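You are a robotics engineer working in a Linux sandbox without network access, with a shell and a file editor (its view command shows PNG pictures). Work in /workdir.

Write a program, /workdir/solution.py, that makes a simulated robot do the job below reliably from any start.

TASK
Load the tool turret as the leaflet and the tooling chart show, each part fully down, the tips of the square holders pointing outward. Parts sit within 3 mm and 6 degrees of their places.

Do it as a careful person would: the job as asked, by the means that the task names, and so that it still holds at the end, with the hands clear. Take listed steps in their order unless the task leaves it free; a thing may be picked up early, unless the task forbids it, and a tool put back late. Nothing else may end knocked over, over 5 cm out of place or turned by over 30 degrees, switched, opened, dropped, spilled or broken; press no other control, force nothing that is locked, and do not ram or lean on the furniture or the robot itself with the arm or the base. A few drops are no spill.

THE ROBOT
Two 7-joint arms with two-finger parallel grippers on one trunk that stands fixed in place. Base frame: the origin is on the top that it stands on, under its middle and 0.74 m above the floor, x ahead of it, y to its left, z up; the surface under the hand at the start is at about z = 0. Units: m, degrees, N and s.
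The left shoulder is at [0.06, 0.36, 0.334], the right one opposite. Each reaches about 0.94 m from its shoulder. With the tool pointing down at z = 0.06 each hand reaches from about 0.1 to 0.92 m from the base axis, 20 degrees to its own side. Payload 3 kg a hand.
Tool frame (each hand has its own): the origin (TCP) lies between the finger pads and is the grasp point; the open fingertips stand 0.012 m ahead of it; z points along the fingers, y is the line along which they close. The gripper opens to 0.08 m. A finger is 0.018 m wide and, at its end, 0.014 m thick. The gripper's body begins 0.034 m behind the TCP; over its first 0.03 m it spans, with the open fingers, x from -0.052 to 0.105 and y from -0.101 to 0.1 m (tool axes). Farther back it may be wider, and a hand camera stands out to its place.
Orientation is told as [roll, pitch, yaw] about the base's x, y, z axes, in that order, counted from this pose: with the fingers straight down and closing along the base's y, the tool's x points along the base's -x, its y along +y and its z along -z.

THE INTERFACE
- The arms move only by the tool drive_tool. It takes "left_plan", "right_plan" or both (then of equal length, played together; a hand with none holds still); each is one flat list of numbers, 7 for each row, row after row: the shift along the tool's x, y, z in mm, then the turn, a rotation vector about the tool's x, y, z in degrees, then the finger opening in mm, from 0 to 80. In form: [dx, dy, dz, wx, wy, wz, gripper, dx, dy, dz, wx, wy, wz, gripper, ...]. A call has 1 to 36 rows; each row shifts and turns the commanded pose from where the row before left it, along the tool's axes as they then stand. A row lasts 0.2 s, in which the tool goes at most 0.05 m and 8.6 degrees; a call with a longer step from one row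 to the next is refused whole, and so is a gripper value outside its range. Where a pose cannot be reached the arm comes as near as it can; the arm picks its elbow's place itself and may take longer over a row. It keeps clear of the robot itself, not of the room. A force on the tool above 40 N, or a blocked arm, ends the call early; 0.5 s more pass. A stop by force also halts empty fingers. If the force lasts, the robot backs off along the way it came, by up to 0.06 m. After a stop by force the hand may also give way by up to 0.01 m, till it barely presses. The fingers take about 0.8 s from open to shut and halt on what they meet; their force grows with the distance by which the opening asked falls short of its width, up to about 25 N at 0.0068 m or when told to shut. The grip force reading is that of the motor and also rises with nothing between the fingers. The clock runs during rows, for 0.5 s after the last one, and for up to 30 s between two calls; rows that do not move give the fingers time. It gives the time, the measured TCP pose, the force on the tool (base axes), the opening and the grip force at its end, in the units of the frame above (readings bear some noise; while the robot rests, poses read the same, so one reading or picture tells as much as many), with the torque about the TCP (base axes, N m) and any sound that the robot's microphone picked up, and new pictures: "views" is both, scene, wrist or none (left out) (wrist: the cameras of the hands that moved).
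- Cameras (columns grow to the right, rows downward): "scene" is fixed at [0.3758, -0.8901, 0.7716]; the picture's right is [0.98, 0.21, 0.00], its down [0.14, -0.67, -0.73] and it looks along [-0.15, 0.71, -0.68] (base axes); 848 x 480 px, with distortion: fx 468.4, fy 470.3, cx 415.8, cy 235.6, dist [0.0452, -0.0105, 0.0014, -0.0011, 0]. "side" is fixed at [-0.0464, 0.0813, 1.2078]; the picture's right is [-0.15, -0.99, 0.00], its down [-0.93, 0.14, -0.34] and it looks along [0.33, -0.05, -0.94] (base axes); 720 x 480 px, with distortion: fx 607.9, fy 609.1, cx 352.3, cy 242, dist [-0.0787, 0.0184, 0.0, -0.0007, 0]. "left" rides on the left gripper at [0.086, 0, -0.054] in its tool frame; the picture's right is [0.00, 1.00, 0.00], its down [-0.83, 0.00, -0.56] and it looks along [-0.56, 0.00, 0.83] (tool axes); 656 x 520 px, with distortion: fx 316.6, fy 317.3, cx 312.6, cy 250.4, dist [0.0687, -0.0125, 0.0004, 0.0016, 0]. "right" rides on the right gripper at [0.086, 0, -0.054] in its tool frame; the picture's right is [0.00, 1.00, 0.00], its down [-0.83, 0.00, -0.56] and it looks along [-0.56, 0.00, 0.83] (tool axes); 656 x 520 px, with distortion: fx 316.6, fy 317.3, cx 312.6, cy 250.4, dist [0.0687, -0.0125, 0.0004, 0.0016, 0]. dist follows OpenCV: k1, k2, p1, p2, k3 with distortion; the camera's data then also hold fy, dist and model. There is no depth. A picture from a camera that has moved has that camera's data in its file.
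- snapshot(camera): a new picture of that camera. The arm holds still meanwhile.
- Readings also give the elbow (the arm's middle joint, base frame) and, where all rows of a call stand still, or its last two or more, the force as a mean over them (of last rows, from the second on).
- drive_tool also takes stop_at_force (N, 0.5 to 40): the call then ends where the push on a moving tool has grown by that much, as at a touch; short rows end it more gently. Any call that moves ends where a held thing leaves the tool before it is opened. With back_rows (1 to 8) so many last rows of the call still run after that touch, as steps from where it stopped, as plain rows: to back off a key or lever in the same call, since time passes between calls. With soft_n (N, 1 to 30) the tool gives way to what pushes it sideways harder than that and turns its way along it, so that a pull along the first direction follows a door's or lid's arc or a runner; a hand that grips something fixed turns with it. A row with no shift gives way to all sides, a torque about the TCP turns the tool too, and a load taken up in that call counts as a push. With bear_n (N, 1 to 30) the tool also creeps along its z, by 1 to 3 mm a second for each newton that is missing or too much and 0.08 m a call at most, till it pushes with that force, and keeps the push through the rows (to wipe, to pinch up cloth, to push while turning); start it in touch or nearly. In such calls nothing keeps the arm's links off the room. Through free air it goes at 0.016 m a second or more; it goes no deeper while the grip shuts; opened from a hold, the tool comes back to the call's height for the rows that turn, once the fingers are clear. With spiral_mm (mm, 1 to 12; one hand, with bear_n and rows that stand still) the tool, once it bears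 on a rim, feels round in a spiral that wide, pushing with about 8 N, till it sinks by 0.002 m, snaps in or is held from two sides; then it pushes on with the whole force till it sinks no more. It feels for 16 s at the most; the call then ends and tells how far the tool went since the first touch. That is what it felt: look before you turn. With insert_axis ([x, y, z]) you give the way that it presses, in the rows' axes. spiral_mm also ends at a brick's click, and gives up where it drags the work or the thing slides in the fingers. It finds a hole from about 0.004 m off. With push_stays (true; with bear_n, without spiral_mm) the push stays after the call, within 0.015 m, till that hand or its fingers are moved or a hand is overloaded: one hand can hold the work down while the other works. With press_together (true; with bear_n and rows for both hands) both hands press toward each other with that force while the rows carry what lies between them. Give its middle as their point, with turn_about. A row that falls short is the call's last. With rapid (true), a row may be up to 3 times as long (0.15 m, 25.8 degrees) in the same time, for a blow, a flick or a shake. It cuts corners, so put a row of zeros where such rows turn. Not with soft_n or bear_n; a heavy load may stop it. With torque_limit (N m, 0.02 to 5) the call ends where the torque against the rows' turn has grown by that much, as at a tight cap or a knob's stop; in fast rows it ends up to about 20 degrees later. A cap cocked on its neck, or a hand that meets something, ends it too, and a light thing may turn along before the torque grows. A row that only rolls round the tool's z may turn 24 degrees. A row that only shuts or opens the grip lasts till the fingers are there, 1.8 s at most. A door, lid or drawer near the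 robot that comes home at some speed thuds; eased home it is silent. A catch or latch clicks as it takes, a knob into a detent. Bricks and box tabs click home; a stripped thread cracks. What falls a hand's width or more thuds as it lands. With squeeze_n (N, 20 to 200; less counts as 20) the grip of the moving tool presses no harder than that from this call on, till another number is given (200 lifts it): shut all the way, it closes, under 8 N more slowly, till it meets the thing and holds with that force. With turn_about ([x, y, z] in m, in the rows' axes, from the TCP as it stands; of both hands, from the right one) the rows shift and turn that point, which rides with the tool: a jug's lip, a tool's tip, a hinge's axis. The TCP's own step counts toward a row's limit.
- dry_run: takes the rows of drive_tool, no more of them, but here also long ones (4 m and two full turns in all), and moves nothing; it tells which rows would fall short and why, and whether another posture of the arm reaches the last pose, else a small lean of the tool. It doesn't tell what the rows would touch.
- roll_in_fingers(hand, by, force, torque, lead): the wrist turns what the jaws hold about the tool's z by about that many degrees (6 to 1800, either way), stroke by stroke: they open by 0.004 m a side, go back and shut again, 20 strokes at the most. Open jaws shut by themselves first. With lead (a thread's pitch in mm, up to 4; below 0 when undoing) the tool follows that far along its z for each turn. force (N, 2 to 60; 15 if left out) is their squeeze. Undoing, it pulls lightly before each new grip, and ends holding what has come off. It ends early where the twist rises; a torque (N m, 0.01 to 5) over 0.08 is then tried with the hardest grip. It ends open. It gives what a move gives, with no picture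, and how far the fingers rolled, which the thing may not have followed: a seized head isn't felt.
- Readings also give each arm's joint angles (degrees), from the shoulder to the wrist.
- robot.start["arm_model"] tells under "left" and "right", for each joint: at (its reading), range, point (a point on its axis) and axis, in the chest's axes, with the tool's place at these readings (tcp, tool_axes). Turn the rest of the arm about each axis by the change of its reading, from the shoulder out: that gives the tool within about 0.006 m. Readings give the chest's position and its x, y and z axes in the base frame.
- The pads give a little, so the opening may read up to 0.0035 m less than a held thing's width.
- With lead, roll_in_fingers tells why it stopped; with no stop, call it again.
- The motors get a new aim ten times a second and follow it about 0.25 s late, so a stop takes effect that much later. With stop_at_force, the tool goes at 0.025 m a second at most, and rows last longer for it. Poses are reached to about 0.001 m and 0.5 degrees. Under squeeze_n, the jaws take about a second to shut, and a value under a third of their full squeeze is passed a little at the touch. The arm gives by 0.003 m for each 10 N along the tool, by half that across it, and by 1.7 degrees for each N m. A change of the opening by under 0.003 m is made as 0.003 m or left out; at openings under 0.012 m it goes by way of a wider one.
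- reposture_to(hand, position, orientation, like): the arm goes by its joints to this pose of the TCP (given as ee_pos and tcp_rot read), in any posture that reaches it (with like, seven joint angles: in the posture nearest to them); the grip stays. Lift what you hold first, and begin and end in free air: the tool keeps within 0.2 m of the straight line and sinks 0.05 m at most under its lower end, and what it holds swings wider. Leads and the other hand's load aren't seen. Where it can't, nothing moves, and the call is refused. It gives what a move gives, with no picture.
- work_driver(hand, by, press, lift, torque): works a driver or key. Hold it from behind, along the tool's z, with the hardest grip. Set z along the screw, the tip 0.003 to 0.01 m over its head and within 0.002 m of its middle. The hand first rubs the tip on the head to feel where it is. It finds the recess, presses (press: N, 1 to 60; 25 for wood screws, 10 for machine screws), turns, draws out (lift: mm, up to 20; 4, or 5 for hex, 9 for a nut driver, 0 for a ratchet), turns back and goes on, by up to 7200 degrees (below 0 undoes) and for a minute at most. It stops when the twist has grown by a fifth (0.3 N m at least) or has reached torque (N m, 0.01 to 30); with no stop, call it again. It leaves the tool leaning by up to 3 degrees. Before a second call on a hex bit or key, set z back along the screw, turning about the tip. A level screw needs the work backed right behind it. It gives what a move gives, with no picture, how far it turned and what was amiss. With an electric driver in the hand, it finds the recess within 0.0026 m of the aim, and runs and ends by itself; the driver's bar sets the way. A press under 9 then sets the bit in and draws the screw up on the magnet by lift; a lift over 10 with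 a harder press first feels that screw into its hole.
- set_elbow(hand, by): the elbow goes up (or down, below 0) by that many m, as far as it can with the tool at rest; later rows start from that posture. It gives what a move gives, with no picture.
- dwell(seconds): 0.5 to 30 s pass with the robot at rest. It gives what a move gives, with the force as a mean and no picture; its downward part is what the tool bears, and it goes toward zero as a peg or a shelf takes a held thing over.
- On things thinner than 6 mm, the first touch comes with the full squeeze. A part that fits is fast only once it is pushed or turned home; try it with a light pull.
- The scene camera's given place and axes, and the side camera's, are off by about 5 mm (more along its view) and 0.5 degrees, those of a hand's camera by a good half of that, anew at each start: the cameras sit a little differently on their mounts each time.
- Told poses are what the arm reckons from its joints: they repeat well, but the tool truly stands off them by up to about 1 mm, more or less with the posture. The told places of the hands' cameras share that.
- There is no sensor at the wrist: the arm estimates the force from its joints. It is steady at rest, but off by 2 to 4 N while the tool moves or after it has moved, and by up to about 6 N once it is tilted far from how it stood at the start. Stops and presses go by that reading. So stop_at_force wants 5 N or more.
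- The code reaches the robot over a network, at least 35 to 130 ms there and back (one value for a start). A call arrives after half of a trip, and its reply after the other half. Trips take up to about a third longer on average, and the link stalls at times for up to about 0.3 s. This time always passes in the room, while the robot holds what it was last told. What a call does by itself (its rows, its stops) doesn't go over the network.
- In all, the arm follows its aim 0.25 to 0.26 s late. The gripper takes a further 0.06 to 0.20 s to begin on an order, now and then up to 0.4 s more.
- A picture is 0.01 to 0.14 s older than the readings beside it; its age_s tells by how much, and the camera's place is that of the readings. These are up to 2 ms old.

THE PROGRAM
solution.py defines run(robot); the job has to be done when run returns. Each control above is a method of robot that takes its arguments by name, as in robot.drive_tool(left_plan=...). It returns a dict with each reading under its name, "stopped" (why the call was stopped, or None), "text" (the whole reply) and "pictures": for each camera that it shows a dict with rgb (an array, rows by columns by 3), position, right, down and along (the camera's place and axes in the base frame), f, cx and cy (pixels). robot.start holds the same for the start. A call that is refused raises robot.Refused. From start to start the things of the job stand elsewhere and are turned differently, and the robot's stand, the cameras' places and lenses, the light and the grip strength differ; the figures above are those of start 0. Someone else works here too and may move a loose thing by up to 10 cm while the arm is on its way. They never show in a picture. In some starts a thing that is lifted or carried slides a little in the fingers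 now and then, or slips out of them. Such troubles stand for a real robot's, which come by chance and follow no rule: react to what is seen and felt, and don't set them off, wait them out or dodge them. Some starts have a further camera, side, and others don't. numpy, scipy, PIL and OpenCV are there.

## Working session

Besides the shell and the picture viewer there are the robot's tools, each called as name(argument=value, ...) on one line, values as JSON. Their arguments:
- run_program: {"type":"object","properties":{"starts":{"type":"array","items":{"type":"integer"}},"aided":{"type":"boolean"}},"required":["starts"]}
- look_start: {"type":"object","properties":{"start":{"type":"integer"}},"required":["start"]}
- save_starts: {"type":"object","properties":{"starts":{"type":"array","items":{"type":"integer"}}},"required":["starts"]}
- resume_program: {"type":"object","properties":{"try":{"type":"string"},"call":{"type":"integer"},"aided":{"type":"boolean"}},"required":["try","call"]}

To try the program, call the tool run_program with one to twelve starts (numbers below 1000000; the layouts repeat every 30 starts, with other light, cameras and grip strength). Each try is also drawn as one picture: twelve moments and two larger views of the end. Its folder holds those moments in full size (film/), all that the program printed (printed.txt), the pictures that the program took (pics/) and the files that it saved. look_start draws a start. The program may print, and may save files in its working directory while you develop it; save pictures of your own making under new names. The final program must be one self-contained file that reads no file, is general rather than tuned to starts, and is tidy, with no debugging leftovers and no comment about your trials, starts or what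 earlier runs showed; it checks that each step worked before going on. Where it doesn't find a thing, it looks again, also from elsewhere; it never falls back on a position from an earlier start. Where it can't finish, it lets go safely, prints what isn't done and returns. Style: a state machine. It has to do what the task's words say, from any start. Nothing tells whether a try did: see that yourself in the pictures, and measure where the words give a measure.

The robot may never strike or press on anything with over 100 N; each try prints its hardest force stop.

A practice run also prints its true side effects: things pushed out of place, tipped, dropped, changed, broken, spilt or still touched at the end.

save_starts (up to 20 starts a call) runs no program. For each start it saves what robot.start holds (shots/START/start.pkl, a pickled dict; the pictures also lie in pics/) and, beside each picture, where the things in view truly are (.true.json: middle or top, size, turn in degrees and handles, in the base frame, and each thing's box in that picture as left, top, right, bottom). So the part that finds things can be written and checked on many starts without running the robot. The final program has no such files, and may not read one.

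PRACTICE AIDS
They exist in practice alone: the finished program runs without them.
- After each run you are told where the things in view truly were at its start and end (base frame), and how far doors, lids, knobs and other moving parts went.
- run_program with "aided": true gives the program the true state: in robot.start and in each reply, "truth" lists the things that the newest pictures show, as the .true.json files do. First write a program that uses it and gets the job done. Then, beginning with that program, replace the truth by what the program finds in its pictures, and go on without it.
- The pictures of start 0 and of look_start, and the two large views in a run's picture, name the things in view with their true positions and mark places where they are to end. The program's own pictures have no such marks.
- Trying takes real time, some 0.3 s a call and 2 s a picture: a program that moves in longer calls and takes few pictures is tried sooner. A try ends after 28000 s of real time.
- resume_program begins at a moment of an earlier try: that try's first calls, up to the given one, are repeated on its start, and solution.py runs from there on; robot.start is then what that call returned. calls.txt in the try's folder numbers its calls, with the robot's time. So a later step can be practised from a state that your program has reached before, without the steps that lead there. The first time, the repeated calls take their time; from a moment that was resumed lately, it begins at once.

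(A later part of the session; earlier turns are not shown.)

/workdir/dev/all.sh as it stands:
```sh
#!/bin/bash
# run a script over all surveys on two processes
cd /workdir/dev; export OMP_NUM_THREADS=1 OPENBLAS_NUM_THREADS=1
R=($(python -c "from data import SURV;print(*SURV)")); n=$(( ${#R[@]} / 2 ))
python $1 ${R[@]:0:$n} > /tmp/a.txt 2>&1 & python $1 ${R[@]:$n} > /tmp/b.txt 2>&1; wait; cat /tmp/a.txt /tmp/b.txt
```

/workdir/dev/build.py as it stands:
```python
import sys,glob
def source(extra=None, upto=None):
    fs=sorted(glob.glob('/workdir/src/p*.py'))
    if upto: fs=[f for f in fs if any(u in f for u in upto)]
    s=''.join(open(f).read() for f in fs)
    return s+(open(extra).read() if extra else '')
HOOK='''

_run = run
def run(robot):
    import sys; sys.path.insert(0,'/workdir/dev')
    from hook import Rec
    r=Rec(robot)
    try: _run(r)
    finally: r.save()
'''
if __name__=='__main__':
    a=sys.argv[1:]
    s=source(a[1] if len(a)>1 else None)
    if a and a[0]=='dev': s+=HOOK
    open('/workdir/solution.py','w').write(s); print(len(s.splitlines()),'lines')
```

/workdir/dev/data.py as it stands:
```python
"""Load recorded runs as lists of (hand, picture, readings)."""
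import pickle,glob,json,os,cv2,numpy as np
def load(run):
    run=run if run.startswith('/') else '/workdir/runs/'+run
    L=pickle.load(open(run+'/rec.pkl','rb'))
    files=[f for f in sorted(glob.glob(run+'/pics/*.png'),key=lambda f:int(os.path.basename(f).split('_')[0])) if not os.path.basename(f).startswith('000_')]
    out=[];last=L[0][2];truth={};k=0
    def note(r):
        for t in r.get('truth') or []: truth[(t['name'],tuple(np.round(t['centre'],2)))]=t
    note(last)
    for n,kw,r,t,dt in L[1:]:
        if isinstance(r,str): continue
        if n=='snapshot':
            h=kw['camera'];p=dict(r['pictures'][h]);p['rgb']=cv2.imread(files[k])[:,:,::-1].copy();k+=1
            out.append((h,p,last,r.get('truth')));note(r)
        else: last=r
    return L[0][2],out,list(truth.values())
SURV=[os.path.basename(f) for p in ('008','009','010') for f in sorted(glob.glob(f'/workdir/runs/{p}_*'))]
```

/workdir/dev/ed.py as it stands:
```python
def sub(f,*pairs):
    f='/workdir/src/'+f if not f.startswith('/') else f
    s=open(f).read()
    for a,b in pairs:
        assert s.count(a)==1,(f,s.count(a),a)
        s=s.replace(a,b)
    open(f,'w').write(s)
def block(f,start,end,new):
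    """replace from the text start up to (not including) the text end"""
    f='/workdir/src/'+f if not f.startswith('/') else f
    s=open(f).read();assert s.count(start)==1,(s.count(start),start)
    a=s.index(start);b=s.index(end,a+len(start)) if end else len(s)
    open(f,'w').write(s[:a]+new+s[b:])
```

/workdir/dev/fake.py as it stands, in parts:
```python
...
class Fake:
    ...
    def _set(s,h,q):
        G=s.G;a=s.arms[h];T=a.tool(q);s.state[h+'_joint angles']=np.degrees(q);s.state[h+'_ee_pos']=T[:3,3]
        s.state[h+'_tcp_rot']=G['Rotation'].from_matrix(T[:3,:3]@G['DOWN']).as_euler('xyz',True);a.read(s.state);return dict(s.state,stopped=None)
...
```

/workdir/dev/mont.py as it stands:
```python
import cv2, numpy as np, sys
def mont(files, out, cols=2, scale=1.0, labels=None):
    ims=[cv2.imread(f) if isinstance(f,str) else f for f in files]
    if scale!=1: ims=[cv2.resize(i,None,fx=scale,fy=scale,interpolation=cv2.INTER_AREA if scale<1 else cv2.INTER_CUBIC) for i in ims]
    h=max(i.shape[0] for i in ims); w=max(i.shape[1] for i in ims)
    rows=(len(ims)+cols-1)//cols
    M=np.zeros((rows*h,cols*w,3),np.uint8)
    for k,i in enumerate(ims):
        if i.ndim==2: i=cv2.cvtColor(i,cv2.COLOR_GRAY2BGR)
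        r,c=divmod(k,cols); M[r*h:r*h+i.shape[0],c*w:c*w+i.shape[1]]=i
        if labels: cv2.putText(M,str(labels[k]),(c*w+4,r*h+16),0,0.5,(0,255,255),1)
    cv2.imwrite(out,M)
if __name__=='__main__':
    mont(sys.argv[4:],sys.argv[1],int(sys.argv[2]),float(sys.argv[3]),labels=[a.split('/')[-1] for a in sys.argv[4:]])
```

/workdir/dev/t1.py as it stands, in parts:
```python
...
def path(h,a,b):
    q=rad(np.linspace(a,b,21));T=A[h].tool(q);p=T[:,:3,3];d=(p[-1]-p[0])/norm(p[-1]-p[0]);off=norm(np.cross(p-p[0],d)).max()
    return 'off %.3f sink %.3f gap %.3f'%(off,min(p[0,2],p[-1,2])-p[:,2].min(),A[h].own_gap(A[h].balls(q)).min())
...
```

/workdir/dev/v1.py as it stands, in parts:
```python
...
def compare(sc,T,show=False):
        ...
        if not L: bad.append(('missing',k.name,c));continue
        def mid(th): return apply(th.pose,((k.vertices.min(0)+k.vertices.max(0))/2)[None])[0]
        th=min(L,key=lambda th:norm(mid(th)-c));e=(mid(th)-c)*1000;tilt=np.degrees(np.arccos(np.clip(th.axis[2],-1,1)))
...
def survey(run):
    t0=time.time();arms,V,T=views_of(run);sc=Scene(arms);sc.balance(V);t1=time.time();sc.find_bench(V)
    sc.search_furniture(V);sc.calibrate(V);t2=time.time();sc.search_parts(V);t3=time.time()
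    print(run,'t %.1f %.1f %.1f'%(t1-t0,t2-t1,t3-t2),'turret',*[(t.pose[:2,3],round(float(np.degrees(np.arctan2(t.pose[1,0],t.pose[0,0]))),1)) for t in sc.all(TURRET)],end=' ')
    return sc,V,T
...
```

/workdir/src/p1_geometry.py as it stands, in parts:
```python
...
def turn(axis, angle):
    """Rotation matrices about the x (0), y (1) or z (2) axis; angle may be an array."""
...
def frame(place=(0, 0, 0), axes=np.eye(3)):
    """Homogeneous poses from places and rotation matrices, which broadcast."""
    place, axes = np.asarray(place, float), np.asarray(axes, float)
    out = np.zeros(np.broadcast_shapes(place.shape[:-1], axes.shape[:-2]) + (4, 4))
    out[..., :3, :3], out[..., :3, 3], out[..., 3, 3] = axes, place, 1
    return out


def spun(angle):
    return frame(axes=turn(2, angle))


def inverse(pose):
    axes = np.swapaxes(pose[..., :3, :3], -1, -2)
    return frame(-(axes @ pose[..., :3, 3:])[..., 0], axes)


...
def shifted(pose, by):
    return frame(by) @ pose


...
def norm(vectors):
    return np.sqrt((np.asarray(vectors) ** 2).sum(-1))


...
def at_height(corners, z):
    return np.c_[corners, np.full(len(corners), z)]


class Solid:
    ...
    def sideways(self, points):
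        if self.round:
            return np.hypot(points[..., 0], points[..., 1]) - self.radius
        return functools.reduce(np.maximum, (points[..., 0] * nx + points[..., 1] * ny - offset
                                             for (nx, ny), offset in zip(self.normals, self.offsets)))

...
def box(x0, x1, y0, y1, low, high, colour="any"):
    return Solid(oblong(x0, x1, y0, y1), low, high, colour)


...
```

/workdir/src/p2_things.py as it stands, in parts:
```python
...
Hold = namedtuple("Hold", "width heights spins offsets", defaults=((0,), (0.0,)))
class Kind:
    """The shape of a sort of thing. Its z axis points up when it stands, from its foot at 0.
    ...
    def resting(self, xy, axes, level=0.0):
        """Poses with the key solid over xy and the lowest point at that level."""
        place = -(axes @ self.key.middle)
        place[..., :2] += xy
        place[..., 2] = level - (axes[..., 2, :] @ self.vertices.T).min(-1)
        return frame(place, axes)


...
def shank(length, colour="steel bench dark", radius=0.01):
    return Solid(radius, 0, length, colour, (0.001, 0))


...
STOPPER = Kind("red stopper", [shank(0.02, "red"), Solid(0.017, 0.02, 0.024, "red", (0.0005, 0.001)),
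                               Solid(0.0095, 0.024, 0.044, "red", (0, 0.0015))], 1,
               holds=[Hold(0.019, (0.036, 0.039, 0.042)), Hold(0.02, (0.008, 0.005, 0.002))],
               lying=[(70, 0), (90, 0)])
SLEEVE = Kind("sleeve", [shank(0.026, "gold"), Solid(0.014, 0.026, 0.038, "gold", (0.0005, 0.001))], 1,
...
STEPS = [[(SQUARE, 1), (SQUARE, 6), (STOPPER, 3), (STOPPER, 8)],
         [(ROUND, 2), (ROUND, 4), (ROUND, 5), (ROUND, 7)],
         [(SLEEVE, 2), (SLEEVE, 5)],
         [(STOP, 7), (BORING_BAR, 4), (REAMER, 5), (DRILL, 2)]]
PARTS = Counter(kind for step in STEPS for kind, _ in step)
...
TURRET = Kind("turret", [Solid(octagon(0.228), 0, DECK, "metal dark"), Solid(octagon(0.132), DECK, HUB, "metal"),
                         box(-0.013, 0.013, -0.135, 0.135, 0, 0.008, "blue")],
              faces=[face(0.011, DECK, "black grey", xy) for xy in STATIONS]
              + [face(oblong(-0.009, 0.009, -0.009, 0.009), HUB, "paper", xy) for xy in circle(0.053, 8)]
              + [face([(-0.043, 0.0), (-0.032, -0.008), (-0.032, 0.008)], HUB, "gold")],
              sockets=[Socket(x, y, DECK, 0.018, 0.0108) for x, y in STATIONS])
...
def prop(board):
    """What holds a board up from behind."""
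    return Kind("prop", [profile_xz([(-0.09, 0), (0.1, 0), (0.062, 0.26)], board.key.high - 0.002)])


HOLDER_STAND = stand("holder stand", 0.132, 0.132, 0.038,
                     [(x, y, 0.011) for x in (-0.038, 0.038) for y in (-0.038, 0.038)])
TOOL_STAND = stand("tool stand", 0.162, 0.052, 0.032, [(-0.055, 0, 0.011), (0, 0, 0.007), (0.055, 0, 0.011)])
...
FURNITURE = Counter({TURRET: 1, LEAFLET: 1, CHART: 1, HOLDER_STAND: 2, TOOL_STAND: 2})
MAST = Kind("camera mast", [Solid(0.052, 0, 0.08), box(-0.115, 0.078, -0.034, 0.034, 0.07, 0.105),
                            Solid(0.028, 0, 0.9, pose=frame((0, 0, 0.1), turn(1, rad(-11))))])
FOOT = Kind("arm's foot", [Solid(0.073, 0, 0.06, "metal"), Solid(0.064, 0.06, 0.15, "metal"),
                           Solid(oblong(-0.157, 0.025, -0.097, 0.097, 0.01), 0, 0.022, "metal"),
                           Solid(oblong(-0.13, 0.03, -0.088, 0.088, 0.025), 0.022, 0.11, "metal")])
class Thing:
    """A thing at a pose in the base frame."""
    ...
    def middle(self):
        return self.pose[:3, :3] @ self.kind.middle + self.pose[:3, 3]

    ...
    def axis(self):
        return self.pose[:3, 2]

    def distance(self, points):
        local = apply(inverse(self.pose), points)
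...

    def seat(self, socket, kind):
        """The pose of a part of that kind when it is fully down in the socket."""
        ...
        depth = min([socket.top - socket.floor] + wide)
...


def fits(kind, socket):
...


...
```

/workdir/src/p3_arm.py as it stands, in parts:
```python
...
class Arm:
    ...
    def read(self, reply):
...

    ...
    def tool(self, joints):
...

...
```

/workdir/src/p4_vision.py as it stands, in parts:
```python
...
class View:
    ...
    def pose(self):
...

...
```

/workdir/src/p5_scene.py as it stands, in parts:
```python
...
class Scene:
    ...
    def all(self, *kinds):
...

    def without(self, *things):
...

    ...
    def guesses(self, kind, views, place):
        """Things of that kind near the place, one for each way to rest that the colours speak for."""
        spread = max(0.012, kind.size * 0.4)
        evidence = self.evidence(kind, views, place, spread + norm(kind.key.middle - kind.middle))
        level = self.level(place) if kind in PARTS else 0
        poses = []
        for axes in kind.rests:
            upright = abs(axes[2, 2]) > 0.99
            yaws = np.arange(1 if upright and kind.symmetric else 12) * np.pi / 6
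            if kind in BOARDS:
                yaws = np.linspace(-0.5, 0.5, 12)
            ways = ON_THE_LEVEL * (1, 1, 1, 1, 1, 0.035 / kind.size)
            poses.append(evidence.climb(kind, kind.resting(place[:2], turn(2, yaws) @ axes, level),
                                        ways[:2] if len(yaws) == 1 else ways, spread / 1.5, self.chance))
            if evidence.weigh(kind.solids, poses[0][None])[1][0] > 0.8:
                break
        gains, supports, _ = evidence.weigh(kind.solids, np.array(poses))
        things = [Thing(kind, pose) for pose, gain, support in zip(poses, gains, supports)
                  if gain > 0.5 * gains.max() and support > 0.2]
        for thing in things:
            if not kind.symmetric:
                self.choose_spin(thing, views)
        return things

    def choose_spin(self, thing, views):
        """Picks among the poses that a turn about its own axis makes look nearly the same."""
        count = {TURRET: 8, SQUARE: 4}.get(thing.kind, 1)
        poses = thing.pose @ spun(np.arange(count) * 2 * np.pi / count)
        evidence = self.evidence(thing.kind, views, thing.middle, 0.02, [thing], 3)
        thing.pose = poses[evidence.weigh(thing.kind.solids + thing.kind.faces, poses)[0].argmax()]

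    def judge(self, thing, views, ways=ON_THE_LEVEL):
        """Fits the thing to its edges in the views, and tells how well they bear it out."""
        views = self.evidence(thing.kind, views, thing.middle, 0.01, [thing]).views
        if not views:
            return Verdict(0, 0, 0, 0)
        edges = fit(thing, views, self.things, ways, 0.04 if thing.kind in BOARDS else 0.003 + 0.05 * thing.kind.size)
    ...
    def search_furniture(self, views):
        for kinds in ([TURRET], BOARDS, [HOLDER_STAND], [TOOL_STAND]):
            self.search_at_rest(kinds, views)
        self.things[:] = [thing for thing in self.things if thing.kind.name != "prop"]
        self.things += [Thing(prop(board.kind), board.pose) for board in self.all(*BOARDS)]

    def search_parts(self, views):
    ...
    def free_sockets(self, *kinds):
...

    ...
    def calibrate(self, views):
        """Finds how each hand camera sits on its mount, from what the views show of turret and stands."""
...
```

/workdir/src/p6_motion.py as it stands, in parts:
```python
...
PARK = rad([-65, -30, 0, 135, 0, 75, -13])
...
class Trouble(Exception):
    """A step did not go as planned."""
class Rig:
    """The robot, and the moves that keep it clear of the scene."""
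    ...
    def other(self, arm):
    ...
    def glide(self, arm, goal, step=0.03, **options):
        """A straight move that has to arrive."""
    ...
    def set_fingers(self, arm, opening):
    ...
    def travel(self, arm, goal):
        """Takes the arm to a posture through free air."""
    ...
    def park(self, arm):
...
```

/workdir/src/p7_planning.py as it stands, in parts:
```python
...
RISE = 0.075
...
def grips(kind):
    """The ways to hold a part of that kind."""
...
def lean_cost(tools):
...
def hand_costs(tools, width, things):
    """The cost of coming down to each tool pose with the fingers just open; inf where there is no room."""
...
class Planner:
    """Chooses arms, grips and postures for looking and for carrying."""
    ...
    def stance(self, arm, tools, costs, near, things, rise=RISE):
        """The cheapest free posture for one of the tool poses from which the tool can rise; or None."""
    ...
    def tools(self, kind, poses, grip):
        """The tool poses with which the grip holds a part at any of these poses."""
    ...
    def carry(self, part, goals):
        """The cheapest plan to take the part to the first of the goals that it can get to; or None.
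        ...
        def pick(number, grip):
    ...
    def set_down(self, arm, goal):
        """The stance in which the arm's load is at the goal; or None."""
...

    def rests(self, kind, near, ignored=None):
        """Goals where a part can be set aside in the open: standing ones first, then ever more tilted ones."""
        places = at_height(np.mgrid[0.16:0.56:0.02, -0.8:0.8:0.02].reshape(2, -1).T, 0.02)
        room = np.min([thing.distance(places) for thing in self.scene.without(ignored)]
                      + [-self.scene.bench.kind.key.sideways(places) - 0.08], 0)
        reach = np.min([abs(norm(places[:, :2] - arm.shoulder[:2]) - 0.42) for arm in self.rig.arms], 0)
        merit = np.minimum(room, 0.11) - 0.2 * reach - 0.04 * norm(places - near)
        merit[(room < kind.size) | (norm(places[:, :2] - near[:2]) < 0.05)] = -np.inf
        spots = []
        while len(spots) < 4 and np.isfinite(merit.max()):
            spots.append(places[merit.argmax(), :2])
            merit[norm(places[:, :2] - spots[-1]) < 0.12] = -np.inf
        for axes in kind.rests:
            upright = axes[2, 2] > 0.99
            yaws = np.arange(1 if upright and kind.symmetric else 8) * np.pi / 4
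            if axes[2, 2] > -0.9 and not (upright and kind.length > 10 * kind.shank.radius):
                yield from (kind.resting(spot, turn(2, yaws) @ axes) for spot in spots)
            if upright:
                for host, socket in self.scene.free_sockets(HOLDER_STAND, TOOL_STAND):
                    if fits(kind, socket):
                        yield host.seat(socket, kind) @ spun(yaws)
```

View /workdir/view/a.png

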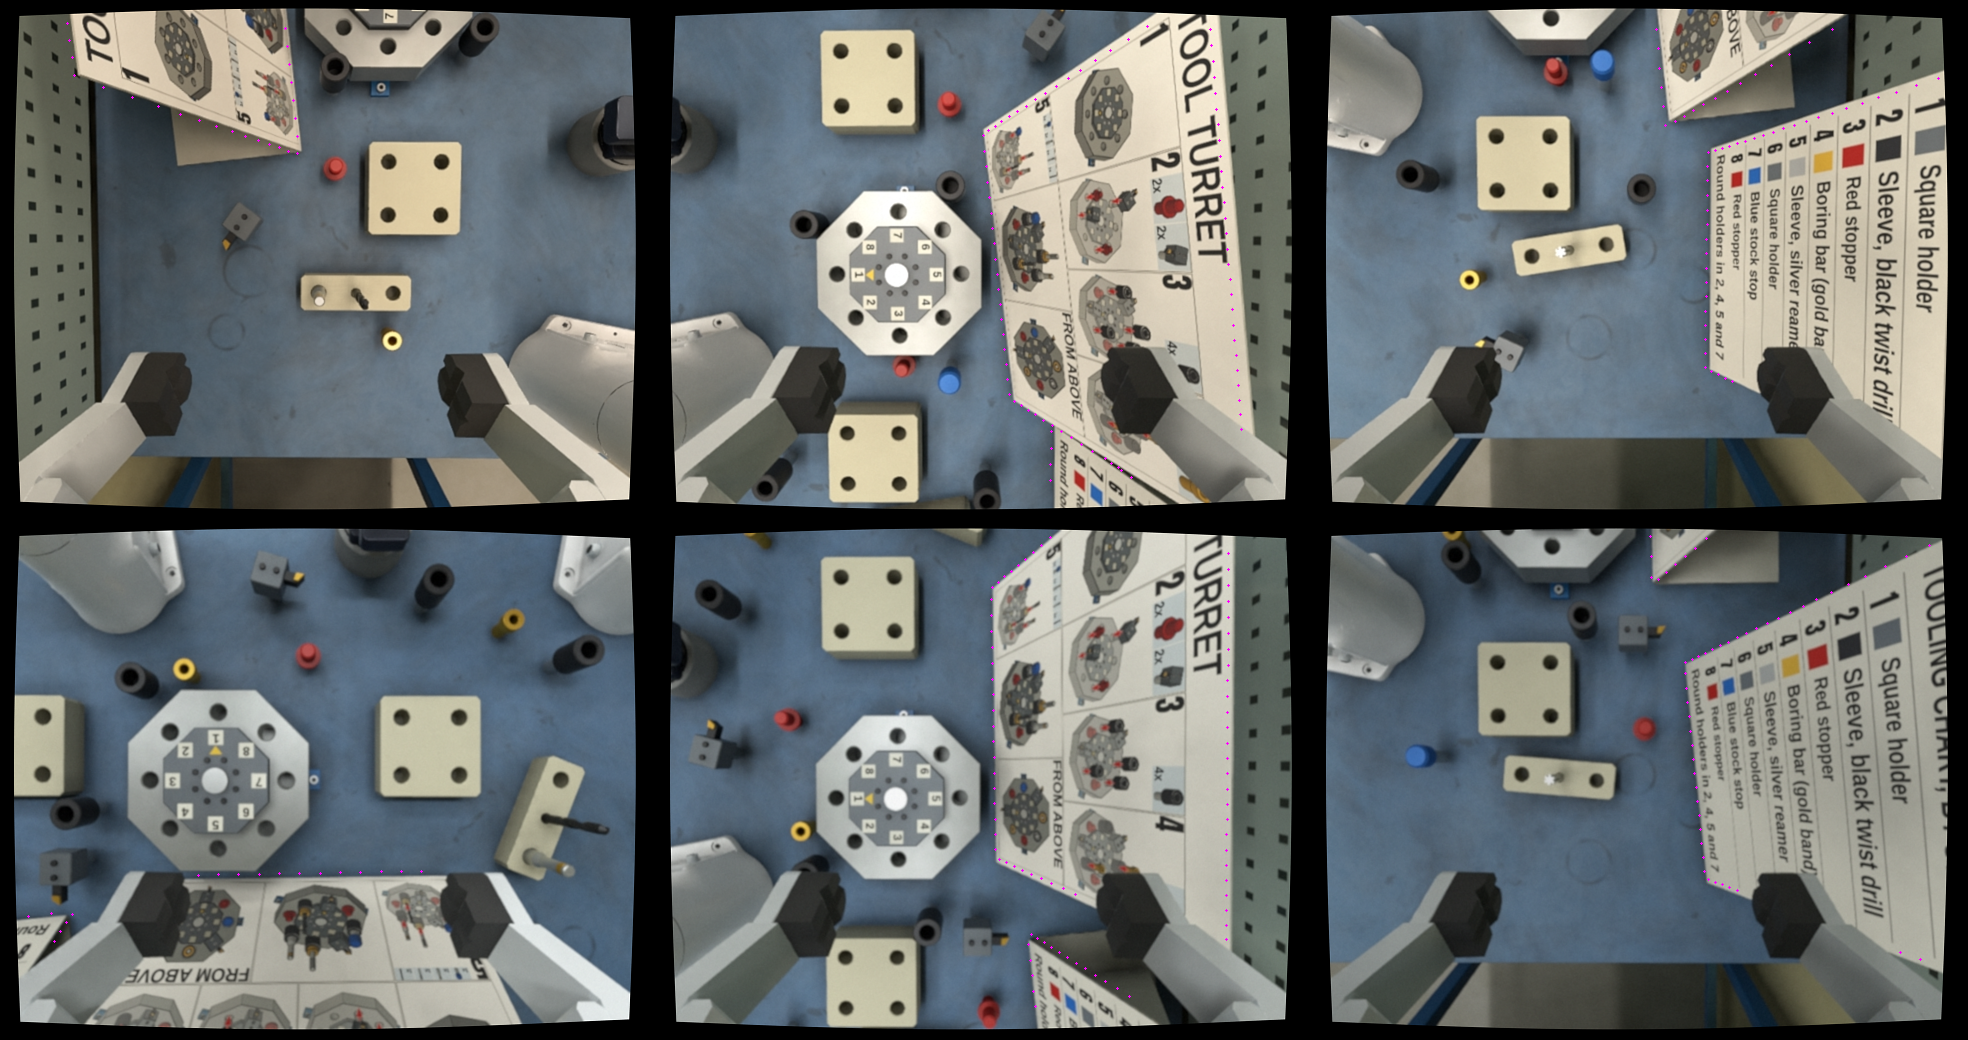

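```bash
cd /workdir/dev; python - <<'EOF'
from ed import *
sub('p5_scene.py',("""        self.things[:] = [thing for thing in self.things if thing.kind.name != "prop"]
        self.things += [Thing(prop(board.kind), board.pose) for board in self.all(*BOARDS)]
""",""),("""                thing.pose = pose
""","""                thing.pose = pose

    def prop_boards(self, views):
        for board in self.all(*BOARDS):
            self.judge(board, views)
            self.things.append(Thing(prop(board.kind), board.pose))
"""))
sub('/workdir/dev/v1.py',("sc.calibrate(V);","sc.calibrate(V);sc.prop_boards(V);"))
EOF
cat > p1.py <<'EOF'
"""Offline planner test on surveyed layouts."""
import sys,time,pickle;sys.path.insert(0,'/workdir/dev')
from build import source
from fake import Fake
def trace(*a): pass
exec(compile(source(upto=['p0','p1','p2','p3','p4','p5','p6','p7']),'sol','exec'))
np.set_printoptions(precision=3,suppress=True,linewidth=190)
KINDS={k.name:k for k in [*PARTS,*FURNITURE,MAST,FOOT]}
def setup(s):
    rig=Rig(Fake(s,globals()));sc=rig.scene;th,b,T,_=pickle.load(open(f'/workdir/dev/scenes/{s}.pkl','rb'))
    sc.things[:]=[Thing(KINDS[n],p) for n,p in th if n in KINDS]
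    sc.things+=[Thing(prop(t.kind),t.pose) for t in sc.all(*BOARDS)]
    lo,hi=b.min(0),b.max(0);sc.bench=Thing(Kind('bench',[box(lo[0],hi[0],lo[1],hi[1],-0.001,0)]));sc.things.append(Thing(Kind('wall',[box(hi[0]+0.015,1,lo[1],hi[1],0,0.9)])))
    for t in T:
        if t['name']=='blanking stopper' and t['tilt']>120:
            p=min(sc.all(STOPPER),key=lambda p:norm(p.middle-t['centre']));p.pose=p.pose@frame((0,0,0.044),turn(0,np.pi))
    for a in rig.arms: rig.robot._set(a.name,PARK);a.read(rig.robot.state)
    return rig,Planner(rig)
def deg(tool): return round(float(np.degrees(np.arccos(np.clip(-tool[2,2],-1,1)))))
def carry_out(rig,pl,plan,move):
    arm,part=plan.arm,plan.part
    if move: rig.park(rig.other(arm));arm.asked=plan.width+0.012;rig.set_fingers(arm,arm.asked);rig.travel(arm,plan.pick.hover);rig.glide(arm,plan.pick.tool)
    arm.opening=plan.width;rig.scene.things.remove(part);arm.load=Thing(part.kind,inverse(plan.pick.tool)@part.pose)
    if move: rig.set_fingers(arm,plan.width);rig.glide(arm,shifted(arm.pose,RISE*Z))
    else: arm.joints=plan.pick.hover
    end=pl.set_down(arm,plan.goal)
    if not end: raise Trouble('no set down')
    if move: rig.travel(arm,end.hover);rig.glide(arm,end.tool)
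    part.pose=end.tool@arm.load.pose;arm.load=None;rig.scene.things.append(part)
    if move: rig.glide(arm,shifted(arm.pose,RISE*Z))
    return f"{part.kind.name[:3]}{arm.name[0].upper()}{deg(plan.pick.tool)}/{deg(end.tool)}:{plan.cost:.1f}"
def solve(rig,pl,move=True):
    sc=rig.scene;placed={};out=[]
    for step in STEPS:
        jobs=list(step)
        for _ in range(12):
            if not jobs: break
            def goal(kind,st):
                host=[p for (k,n),p in placed.items() if n==st]
                if host: return host[-1].seat(host[-1].kind.sockets[0],kind)
                return sc.all(TURRET)[0].seat(TURRET.sockets[st-1],kind)@spun(np.pi+(st-1)*np.pi/4)
            def loose(kind): return sorted([p for p in sc.all(kind) if p not in placed.values()],key=lambda p:-round(p.axis[2],1))
            plan=None
            for job in jobs:
                for part in loose(job[0]):
                    plan=pl.carry(part,[goal(*job)])
                    if plan: break
                if plan: break
            if plan: out.append(carry_out(rig,pl,plan,move));placed[job]=plan.part;jobs.remove(job);continue
            for part in [p for k in dict.fromkeys(j[0] for j in jobs) for p in loose(k)]:
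                plan=pl.carry(part,pl.rests(part.kind,part.middle,part))
                if plan: break
            if not plan: return out+[f'STUCK {[(p.kind.name,p.middle,round(p.axis[2],2)) for k in dict.fromkeys(j[0] for j in jobs) for p in loose(k)]} {[j[1] for j in jobs]}']
            out.append('['+carry_out(rig,pl,plan,move)+f'>{round(np.degrees(np.arccos(np.clip(plan.part.axis[2],-1,1))))}]')
        else: return out+['LOOP']
    return out
if __name__=='__main__':
    for s in sys.argv[1:]:
        s=int(s.split('start')[-1])%30;t=time.time();rig,pl=setup(s)
        try: out=solve(rig,pl)
        except Trouble as e: out=['TROUBLE',e]
        print(s,f'{time.time()-t:.0f}s',len(rig.robot.calls),*out,flush=True)
EOF
./all.sh v1.py > /tmp/v.txt; grep -v "{}$" /tmp/v.txt
```

```text
Still running in the background as job /tmp/bash_jobs.1000/b2f37a4c3dee (pid 3474).
```

```bash
J=/tmp/bash_jobs.1000/b2f37a4c3dee; for i in $(seq 100); do [ -f $J/rc ] && break; sleep 5; done; cat $J/stdout $J/stderr; cd /workdir/dev; timeout 400 python p1.py 0 3
```

```text
     leaflet [0.637 0.026 0.133] err [-18.1  -0.5  -0.5] tilt 0 0 dyaw -0.4
     tooling chart [ 0.532 -0.441  0.133] err [-19.6   2.8  -0.5] tilt 0 0 dyaw -0.6
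     square holder [ 0.117 -0.532  0.02 ] err [  8.5  -9.8 -12. ] tilt 90 90 dyaw 0
     leaflet [ 0.631 -0.145  0.133] err [-17.6  -0.9  -0.5] tilt 0 0 dyaw 0.4
     tooling chart [ 0.597 -0.547  0.133] err [-18.5  -1.8  -0.5] tilt 0 0 dyaw 0.1
     leaflet [0.63  0.128 0.133] err [-18.3   0.2  -0.5] tilt 0 0 dyaw -0.5
     tooling chart [ 0.604 -0.411  0.133] err [-19.6  -3.1  -0.5] tilt 0 0 dyaw 0.0
     leaflet [ 0.626 -0.081  0.133] err [-17.7  -3.   -0.5] tilt 0 0 dyaw -0.5
     tooling chart [ 0.64  -0.53   0.133] err [-19.8   2.3  -0.5] tilt 0 0 dyaw 0.5
     red stopper [0.293 0.193 0.023] err [ 0.9 -1.1  1. ] tilt 19 159 dyaw 0
     leaflet [0.53  0.047 0.133] err [-19.8  -2.3  -0.5] tilt 0 0 dyaw -0.0
     tooling chart [ 0.603 -0.418  0.133] err [-19.4  -2.3  -0.5] tilt 0 0 dyaw 0.4
     leaflet [0.601 0.075 0.133] err [-19.3  -0.2  -0.5] tilt 0 0 dyaw -0.5
     tooling chart [ 0.584 -0.343  0.133] err [-20.8  -0.6  -0.5] tilt 0 0 dyaw -0.1
     leaflet [0.642 0.102 0.133] err [-17.    2.1  -0.5] tilt 0 0 dyaw -0.5
     tooling chart [ 0.594 -0.352  0.133] err [-19.3  -1.9  -0.5] tilt 0 0 dyaw 0.3
     leaflet [0.656 0.241 0.133] err [-18.3  -0.8  -0.5] tilt 0 0 dyaw 0.5
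     tooling chart [ 0.629 -0.202  0.133] err [-18.    3.1  -0.5] tilt 0 0 dyaw -0.5
     red stopper [0.206 0.072 0.022] err [-0.5  0.2  0. ] tilt 0 180 dyaw 0
     leaflet [ 0.622 -0.08   0.133] err [-19.4   0.3  -0.5] tilt 0 0 dyaw -0.5
     tooling chart [ 0.628 -0.552  0.133] err [-20.5  -3.2  -0.5] tilt 0 0 dyaw -0.9
     leaflet [0.625 0.003 0.133] err [-17.6   0.   -0.5] tilt 0 0 dyaw -0.4
     tooling chart [ 0.614 -0.449  0.133] err [-18.1   5.3  -0.5] tilt 0 0 dyaw -0.4
     leaflet [0.657 0.01  0.133] err [-18.   -2.   -0.5] tilt 0 0 dyaw -0.3
     tooling chart [ 0.643 -0.435  0.133] err [-18.5  -2.8  -0.5] tilt 0 0 dyaw 0.6
     tooling chart [ 0.641 -0.428  0.133] err [-17.9   1.9  -0.5] tilt 0 0 dyaw 0.4
     leaflet [0.628 0.028 0.133] err [-18.1   3.5  -0.5] tilt 0 0 dyaw 0.3
     square holder [ 0.157 -0.239  0.033] err [-0.7  1.3 -2. ] tilt 0 0 dyaw -0.1
     leaflet [ 0.626 -0.015  0.133] err [-19.    0.1  -0.5] tilt 0 0 dyaw 0.1
     tooling chart [ 0.597 -0.469  0.133] err [-20.1  -0.7  -0.5] tilt 0 0 dyaw -0.6
     tooling chart [ 0.646 -0.55   0.133] err [-19.4   0.   -0.5] tilt 0 0 dyaw 0.6
     leaflet [ 0.615 -0.137  0.133] err [-18.9   0.5  -0.5] tilt 0 0 dyaw 0.4
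     leaflet [ 0.579 -0.184  0.133] err [-18.9  -0.7  -0.5] tilt 0 0 dyaw 0.5
     tooling chart [ 0.668 -0.615  0.133] err [-17.6   1.7  -0.5] tilt 0 0 dyaw 0.2
     leaflet [0.555 0.074 0.133] err [-19.2  -1.4  -0.5] tilt 0 0 dyaw -0.0
     tooling chart [ 0.584 -0.438  0.133] err [-20.1  -1.4  -0.5] tilt 0 0 dyaw -0.3
     leaflet [ 0.595 -0.124  0.133] err [-18.6  -1.5  -0.5] tilt 0 0 dyaw -0.1
     tooling chart [ 0.632 -0.599  0.133] err [-27.9   5.5  -0.5] tilt 0 0 dyaw -4.1
     leaflet [0.609 0.12  0.133] err [-20.8  -2.2  -0.5] tilt 0 0 dyaw -0.1
     tooling chart [ 0.644 -0.378  0.133] err [-17.4  -2.4  -0.5] tilt 0 0 dyaw 0.4
     leaflet [0.59  0.209 0.133] err [-16.6   0.8  -0.5] tilt 0 0 dyaw -0.0
     tooling chart [ 0.593 -0.303  0.133] err [-20.3  -3.2  -0.5] tilt 0 0 dyaw -0.2
     leaflet [0.639 0.318 0.133] err [-18.1   0.6  -0.5] tilt 0 0 dyaw 0.4
     tooling chart [ 0.61  -0.147  0.133] err [-18.3   0.3  -0.5] tilt 0 0 dyaw -0.0
     tooling chart [ 0.639 -0.345  0.133] err [-18.8  -0.   -0.5] tilt 0 0 dyaw -0.5
     leaflet [0.617 0.102 0.133] err [-18.7  -1.9  -0.5] tilt 0 0 dyaw -0.0
     tooling chart [ 0.652 -0.535  0.133] err [-17.8   0.7  -0.5] tilt 0 0 dyaw -0.2
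     leaflet [ 0.637 -0.068  0.133] err [-18.3   2.2  -0.5] tilt 0 0 dyaw -0.6
     tooling chart [ 0.65  -0.213  0.133] err [-17.2   1.5  -0.5] tilt 0 0 dyaw -0.2
     leaflet [0.561 0.279 0.133] err [-19.1  -0.8  -0.5] tilt 0 0 dyaw -0.4
     leaflet [0.554 0.286 0.133] err [-19.4   0.8  -0.5] tilt 0 0 dyaw -0.3
     tooling chart [ 0.5   -0.234  0.133] err [-19.6   3.2  -0.5] tilt 0 0 dyaw 0.1
     leaflet [0.647 0.162 0.133] err [-18.3   0.1  -0.5] tilt 0 0 dyaw -0.3
     tooling chart [ 0.598 -0.249  0.133] err [-19.9   0.7  -0.5] tilt 0 0 dyaw -0.5
     tooling chart [ 0.616 -0.486  0.133] err [-20.3   0.9  -0.5] tilt 0 0 dyaw -0.2
     leaflet [ 0.607 -0.047  0.133] err [-20.7   1.4  -0.5] tilt 0 0 dyaw -0.2
     boring bar [0.462 0.594 0.05 ] err [ 2.1  1.4 -0. ] tilt 0 0 dyaw 0
     stock stop [0.434 0.069 0.034] err [2.5 0.2 0. ] tilt 0 0 dyaw 0
     leaflet [0.626 0.233 0.133] err [-17.8  -1.3  -0.5] tilt 0 0 dyaw -0.3
     tooling chart [ 0.578 -0.266  0.133] err [-19.9  -1.4  -0.5] tilt 0 0 dyaw 0.0
     leaflet [ 0.607 -0.087  0.133] err [-17.8   0.9  -0.5] tilt 0 0 dyaw -0.1
     tooling chart [ 0.593 -0.55   0.133] err [-19.7  -2.9  -0.5] tilt 0 0 dyaw 0.1
     tooling chart [ 0.647 -0.588  0.133] err [-19.3  -0.8  -0.5] tilt 0 0 dyaw 0.2
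     leaflet [ 0.575 -0.094  0.133] err [-19.7  -1.4  -0.5] tilt 0 0 dyaw -0.3
     leaflet [0.625 0.012 0.133] err [-18.9   0.9  -0.5] tilt 0 0 dyaw 0.1
     tooling chart [ 0.61  -0.488  0.133] err [-19.9   2.6  -0.5] tilt 0 0 dyaw -0.1
0 15s 154 squL0/0:3.0 squR15/15:2.8 redR0/0:1.6 redL0/0:2.2 rouL0/0:1.2 rouR0/0:1.2 rouR15/15:1.8 rouR0/0:1.3 sleL0/0:1.8 sleL30/30:4.6 stoR45/45:3.6 borL15/15:2.1 reaL15/15:2.3 twiL30/30:2.5
3 5s 32 squL45/45:6.3 squL15/15:3.3 redR15/15:1.9 STUCK [('red stopper', array([0.206, 0.072, 0.022]), np.float64(-1.0))] [8]
```

```bash
cd /workdir/dev; python - <<'EOF'
from ed import *
sub('/workdir/dev/v1.py',("def mid(th): return apply","def mid(th): return th.middle if k in BOARDS else apply"))
sub('p5_scene.py',("""            if not kind.symmetric:
                self.choose_spin""","""            if not kind.symmetric and thing.axis[2] > 0.99:
                self.choose_spin"""))
EOF
cat > p2.py <<'EOF'
from p1 import *
rig,pl=setup(3);sc=rig.scene;part=min(sc.all(STOPPER),key=lambda p:p.axis[2]);things=sc.without(part)
goals=list(pl.rests(STOPPER,part.middle,part));print([(g[0,:3,3],round(g[0,2,2],2)) for g in goals])
for g in grips(STOPPER):
    t=pl.tools(STOPPER,part.pose,g.pose);c=hand_costs(t,g.width,things)
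    if np.isfinite(c).any():
        print(g.width,round(g.cost,2),g.pose[:3,3],round(np.degrees(np.arctan2(-g.pose[0,2],-g.pose[2,2]))),deg(t[0]),np.isfinite(c).sum(),[bool(pl.stance(a,t,c,PARK,things)) for a in rig.arms],
          [(deg(pl.tools(STOPPER,goal,g.pose)[np.argmin(lean_cost(pl.tools(STOPPER,goal,g.pose)))]),int(np.isfinite(hand_costs(pl.tools(STOPPER,goal,g.pose),g.width,things)).sum())) for goal in (goals[-8],goals[-4])])
EOF
python p2.py | cut -c1-400
```

```text
[(array([0.54, 0.4 , 0.  ]), np.float64(1.0)), (array([ 0.16, -0.04,  0.  ]), np.float64(1.0)), (array([ 0.38, -0.62,  0.  ]), np.float64(1.0)), (array([0.2 , 0.24, 0.  ]), np.float64(1.0)), (array([ 0.332, -0.413,  0.018]), np.float64(1.0)), (array([ 0.256, -0.413,  0.018]), np.float64(1.0)), (array([ 0.332, -0.337,  0.018]), np.float64(1.0)), (array([ 0.256, -0.337,  0.018]), np.float64(1.0)), (
0.02 0.0 [-0.001  0.     0.005] -165 15 6 [True, True] [(95, 0), (75, 0)]
0.02 0.0 [0.001 0.    0.005] 165 15 5 [True, True] [(95, 0), (75, 0)]
0.02 0.25 [-0.     0.     0.002] -180 0 12 [True, True] [(110, 0), (90, 0)]
0.02 0.25 [-0.001  0.     0.002] -165 15 6 [True, True] [(95, 0), (75, 0)]
0.02 0.25 [-0.001  0.     0.002] -150 30 4 [True, True] [(80, 0), (60, 0)]
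0.02 0.25 [-0.002  0.     0.003] -135 45 1 [True, True] [(65, 0), (45, 0)]
0.02 0.25 [0.001 0.    0.002] 165 15 5 [True, True] [(95, 0), (75, 0)]
0.02 0.5 [-0.     0.    -0.001] -180 0 12 [True, True] [(110, 0), (90, 0)]
0.02 0.5 [-0.001  0.    -0.001] -165 15 6 [True, True] [(95, 0), (75, 0)]
0.02 0.5 [-0.001  0.    -0.001] -150 30 6 [True, True] [(80, 0), (60, 0)]
0.02 0.5 [-0.002  0.    -0.   ] -135 45 2 [True, True] [(65, 0), (45, 0)]
0.02 0.5 [ 0.001  0.    -0.001] 165 15 6 [True, True] [(95, 0), (75, 0)]
```

```bash
cd /workdir/dev; python - <<'EOF'
from ed import *
sub('p2_things.py',("lying=[(70, 0), (90, 0)])","lying=[(70, 0), (90, 0), (180, 0)])"),
("holds=[Hold(0.019, (0.036, 0.039, 0.042)), Hold(0.02, (0.008, 0.005, 0.002))],","holds=[Hold(0.019, (0.036, 0.039, 0.042), offsets=(0.0, 0.004)), Hold(0.02, (0.008, 0.005, 0.002))],"))
block('p7_planning.py',"    def rests(self",None,'''    def rests(self, part):
        """Goals where a part can be set aside in the open, from upright to as tilted as it is now."""
        kind = part.kind
        places = at_height(np.mgrid[0.16:0.56:0.02, -0.8:0.8:0.02].reshape(2, -1).T, 0.02)
        room = np.min([thing.distance(places) for thing in self.scene.without(part)]
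                      + [-self.scene.bench.kind.key.sideways(places) - 0.05], 0)
        reach = np.min([abs(norm(places[:, :2] - arm.shoulder[:2]) - 0.42) for arm in self.rig.arms], 0)
        away = norm(places[:, :2] - part.middle[:2])
        merit = (np.minimum(room, 0.14) - 0.3 * np.maximum(reach - 0.08, 0) - 0.04 * away
                 + self.scene.chance.normal(0, 0.004, len(places)))
        merit[(room < kind.size + 0.01) | (away < 0.05)] = -np.inf
        spots = []
        while len(spots) < 5 and np.isfinite(merit.max()):
            spots.append(places[merit.argmax(), :2])
            merit[norm(places[:, :2] - spots[-1]) < 0.12] = -np.inf
        for axes in (axes for axes in kind.rests if axes[2, 2] > part.axis[2] - 0.1):
            standing = abs(axes[2, 2]) > 0.99
            yaws = np.arange(1 if standing and kind.symmetric else 8) * np.pi / 4
            if not standing or kind.length < 10 * kind.shank.radius:
                yield from (kind.resting(spot, turn(2, yaws) @ axes) for spot in spots)
            if axes[2, 2] > 0.99:
                for host, socket in self.scene.free_sockets(HOLDER_STAND, TOOL_STAND):
                    if fits(kind, socket):
                        yield host.seat(socket, kind) @ spun(yaws)
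''')
sub('/workdir/dev/p1.py',("pl.rests(part.kind,part.middle,part)","pl.rests(part)"))
EOF
OMP_NUM_THREADS=1 python v1.py 008_start13 008_start27 | grep -v "chart\|leaflet"; ./all.sh p1.py
```

```text
008_start13 t 0.7 8.1 27.3 turret (array([ 0.341, -0.201]), -0.0) median err 1.4 {}
008_start27 t 0.8 8.6 23.9 turret (array([0.341, 0.099]), -0.1) median err 1.6 {}
sol:1216: RuntimeWarning: overflow encountered in exp
1 19s 166 squR15/15:3.4 squL15/15:2.3 redR0/0:2.6 redL15/15:2.2 rouL0/0:1.3 rouL0/0:1.1 rouR0/0:1.7 rouL0/0:1.8 sleR0/0:2.4 sleL0/0:2.3 stoR0/0:1.2 borL30/30:2.1 reaR30/30:2.4 twiL30/30:2.6
13 9s 40 TROUBLE the right hand fell short (out of reach)
15 29s 187 squL0/0:1.4 redL15/15:3.5 redR15/15:2.3 [squL0/0:4.8>0] squL0/0:1.0 rouR0/0:2.2 rouL15/15:1.8 rouR30/30:2.9 [rouR15/90:11.0>0] rouR0/0:5.2 sleR0/0:2.7 sleL15/15:6.0 stoR15/15:1.7 borL15/15:1.6 reaL15/15:2.4 twiL15/15:2.2
22 14s 154 squL0/0:1.4 squR0/0:1.3 redR15/15:2.2 redR28/45:5.3 rouL15/15:2.1 rouR0/0:1.5 rouL15/15:2.1 rouL0/0:1.6 sleL0/0:1.6 sleR24/15:2.5 stoR60/60:5.6 borL15/15:1.6 reaR15/15:2.3 twiL15/15:2.1
23 24s 114 TROUBLE no free way for the left arm
25 1s 8 TROUBLE the left hand fell short (out of reach)
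27 39s 186 redL30/30:4.7 redR15/15:2.6 [squL0/0:2.9>0] squL15/15:1.9 [squL0/0:3.1>90] [squL30/60:5.7>0] squL0/0:1.2 rouL0/0:1.3 rouR15/15:1.9 rouL15/15:1.9 rouL15/15:1.9 sleL15/15:2.0 sleL15/15:2.4 stoR0/0:1.6 borL0/0:1.6 reaR15/15:1.7 twiL15/15:1.8
28 17s 152 squR15/15:3.6 squR0/0:1.5 redR0/0:1.2 redL28/45:6.4 rouL15/15:2.1 rouR0/0:2.9 rouR0/0:1.8 rouR0/0:1.5 sleL15/15:2.8 sleL15/15:2.7 stoR0/0:1.6 borL0/0:1.3 reaL0/0:1.6 twiL15/15:1.7
3 20s 175 squL45/45:6.3 squL15/15:3.3 redR15/15:1.9 [redL15/15:2.5>180] [redL60/30:5.1>90] redL30/60:6.9 rouR15/15:2.8 rouR0/0:1.4 rouR0/0:1.3 rouR60/60:5.9 sleL0/0:2.2 sleL0/0:1.5 stoL23/60:6.0 borL0/0:1.6 reaR15/15:1.6 twiL15/15:1.8
4 9s 88 TROUBLE no free way for the left arm
7 7s 92 squL15/15:3.1 squR0/0:1.6 redR0/0:1.8 redR29/75:8.7 rouR0/0:1.6 rouR0/0:1.4 rouR15/15:1.8 rouL0/0:1.7 sleL0/0:1.4 STUCK [('sleeve', array([ 0.21 , -0.03 ,  0.019]), np.float64(1.0))] [5]
8 5s 28 squL0/0:1.5 redR15/15:2.5 redR0/0:1.4 STUCK [('square holder', array([ 0.256, -0.117,  0.031]), np.float64(1.0))] [6]
10 15s 159 squL0/0:1.4 squL15/15:2.0 redL15/15:3.0 redR15/15:2.0 rouL0/0:1.7 rouR15/15:2.3 rouR0/0:1.6 rouR0/0:1.2 sleL0/0:2.7 sleL0/0:2.1 stoR0/0:1.3 borL0/0:1.6 reaR15/15:2.3 twiL15/15:1.9
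11 8s 5 TROUBLE the left hand fell short (out of reach)
12 2s 20 TROUBLE no free way for the right arm
14 22s 159 squR15/15:2.5 squL0/0:2.0 redR15/15:2.3 redR15/15:7.0 rouR15/15:1.7 rouR0/0:2.0 rouL0/0:1.7 rouR0/0:2.7 sleR15/15:2.4 sleR0/0:1.8 stoR30/30:2.9 borL30/30:2.2 reaL30/30:2.7 twiL30/30:2.8
sol:1216: RuntimeWarning: overflow encountered in exp
2 19s 151 squL15/15:2.9 squR0/0:6.3 redL0/0:1.8 redR15/15:2.8 rouL15/15:2.6 rouL0/0:1.4 rouL30/30:3.7 rouL0/0:1.4 sleL0/0:1.8 sleR30/30:3.4 stoR30/30:2.2 borR15/15:1.6 reaR0/0:1.4 twiR30/30:2.4
0 15s 154 squL0/0:3.0 squR15/15:2.8 redR0/0:1.6 redL0/0:2.2 rouL0/0:1.2 rouR0/0:1.2 rouR15/15:1.8 rouR0/0:1.3 sleL0/0:1.8 sleL30/30:4.6 stoR45/45:3.6 borL15/15:2.1 reaL15/15:2.3 twiL30/30:2.5
5 17s 146 squR0/0:2.3 squR0/0:3.0 redR0/0:1.7 redL15/15:4.0 rouR0/0:1.4 rouR0/0:1.2 rouR15/15:3.3 rouL30/30:3.1 sleL15/15:2.2 sleL15/15:2.5 stoL15/15:2.1 borL15/15:2.2 reaR15/15:1.7 twiL30/30:2.3
6 14s 154 squL30/30:7.5 squR15/15:3.9 redR0/0:1.4 redL30/30:3.9 rouR0/0:1.4 rouL0/0:1.2 rouR15/15:2.3 rouR15/15:3.5 sleR15/15:2.3 sleL0/0:1.5 stoL15/15:2.2 borL0/0:1.3 reaL0/0:1.6 twiL15/15:1.5
9 18s 141 squL0/0:1.6 redL0/0:1.9 redR15/15:2.2 [squR15/15:5.3>0] squR0/0:1.3 rouR0/0:1.5 rouR0/0:1.2 rouR0/0:1.6 rouR0/0:1.8 sleR0/0:1.8 sleL15/15:5.9 stoL0/0:1.3 borL0/0:1.2 reaL15/15:2.3 twiL0/0:1.6
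16 18s 111 TROUBLE the right hand fell short (out of reach)
17 17s 149 squL30/30:4.9 squR0/0:1.7 redR0/0:1.3 redL15/15:3.8 rouL15/15:2.5 rouR0/0:1.9 rouR15/15:2.3 rouL15/15:2.2 sleL15/15:6.2 sleR0/0:2.1 stoR15/15:1.8 borL0/0:1.3 reaL15/15:1.6 twiL15/15:1.5
18 19s 159 squL45/45:6.8 squR0/0:2.2 redR0/0:1.9 redL0/0:4.1 rouR0/0:2.0 rouL15/15:1.9 rouL15/15:1.6 rouR15/15:3.0 sleR0/0:1.9 sleL0/0:2.2 stoL30/30:2.7 borL15/15:1.3 reaL15/15:1.6 twiL30/30:2.3
19 21s 166 squL15/15:2.3 redL15/15:1.7 redR15/15:2.4 [squL15/15:2.9>0] squL0/0:1.1 rouR0/0:1.4 rouL0/0:1.4 rouR0/0:1.9 rouR0/0:1.7 sleR15/15:2.5 sleL15/15:2.7 stoR0/0:1.4 borL15/15:2.1 reaL0/0:1.6 twiL30/30:2.5
20 14s 134 squR15/15:1.9 squR0/0:1.4 redL0/0:3.5 redL0/0:1.4 rouL0/0:1.7 rouL0/0:1.2 rouL15/15:1.8 rouL0/0:1.5 sleR30/30:5.8 sleR0/0:1.5 stoR0/0:1.2 borL15/15:1.6 reaR30/30:2.9 twiR15/15:2.2
21 11s 37 TROUBLE the left hand fell short (out of reach)
24 19s 168 squL30/30:3.4 redR15/15:3.2 redR0/0:1.7 [squL15/15:4.4>0] squL0/0:1.2 rouL0/0:1.3 rouR0/0:1.3 rouL0/0:1.9 rouR0/0:1.5 sleL0/0:1.8 sleR30/30:3.4 stoR45/45:5.4 borL15/15:1.7 reaR15/15:1.6 twiR15/15:2.0
26 11s 83 squR15/15:3.4 squL0/0:2.5 redL0/0:1.7 redR0/0:2.6 rouR30/30:3.5 rouR15/15:1.7 rouR15/15:2.7 STUCK [('round holder', array([ 0.213, -0.305,  0.034]), np.float64(1.0))] [7]
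29 2s 10 TROUBLE the right hand fell short (out of reach)
```

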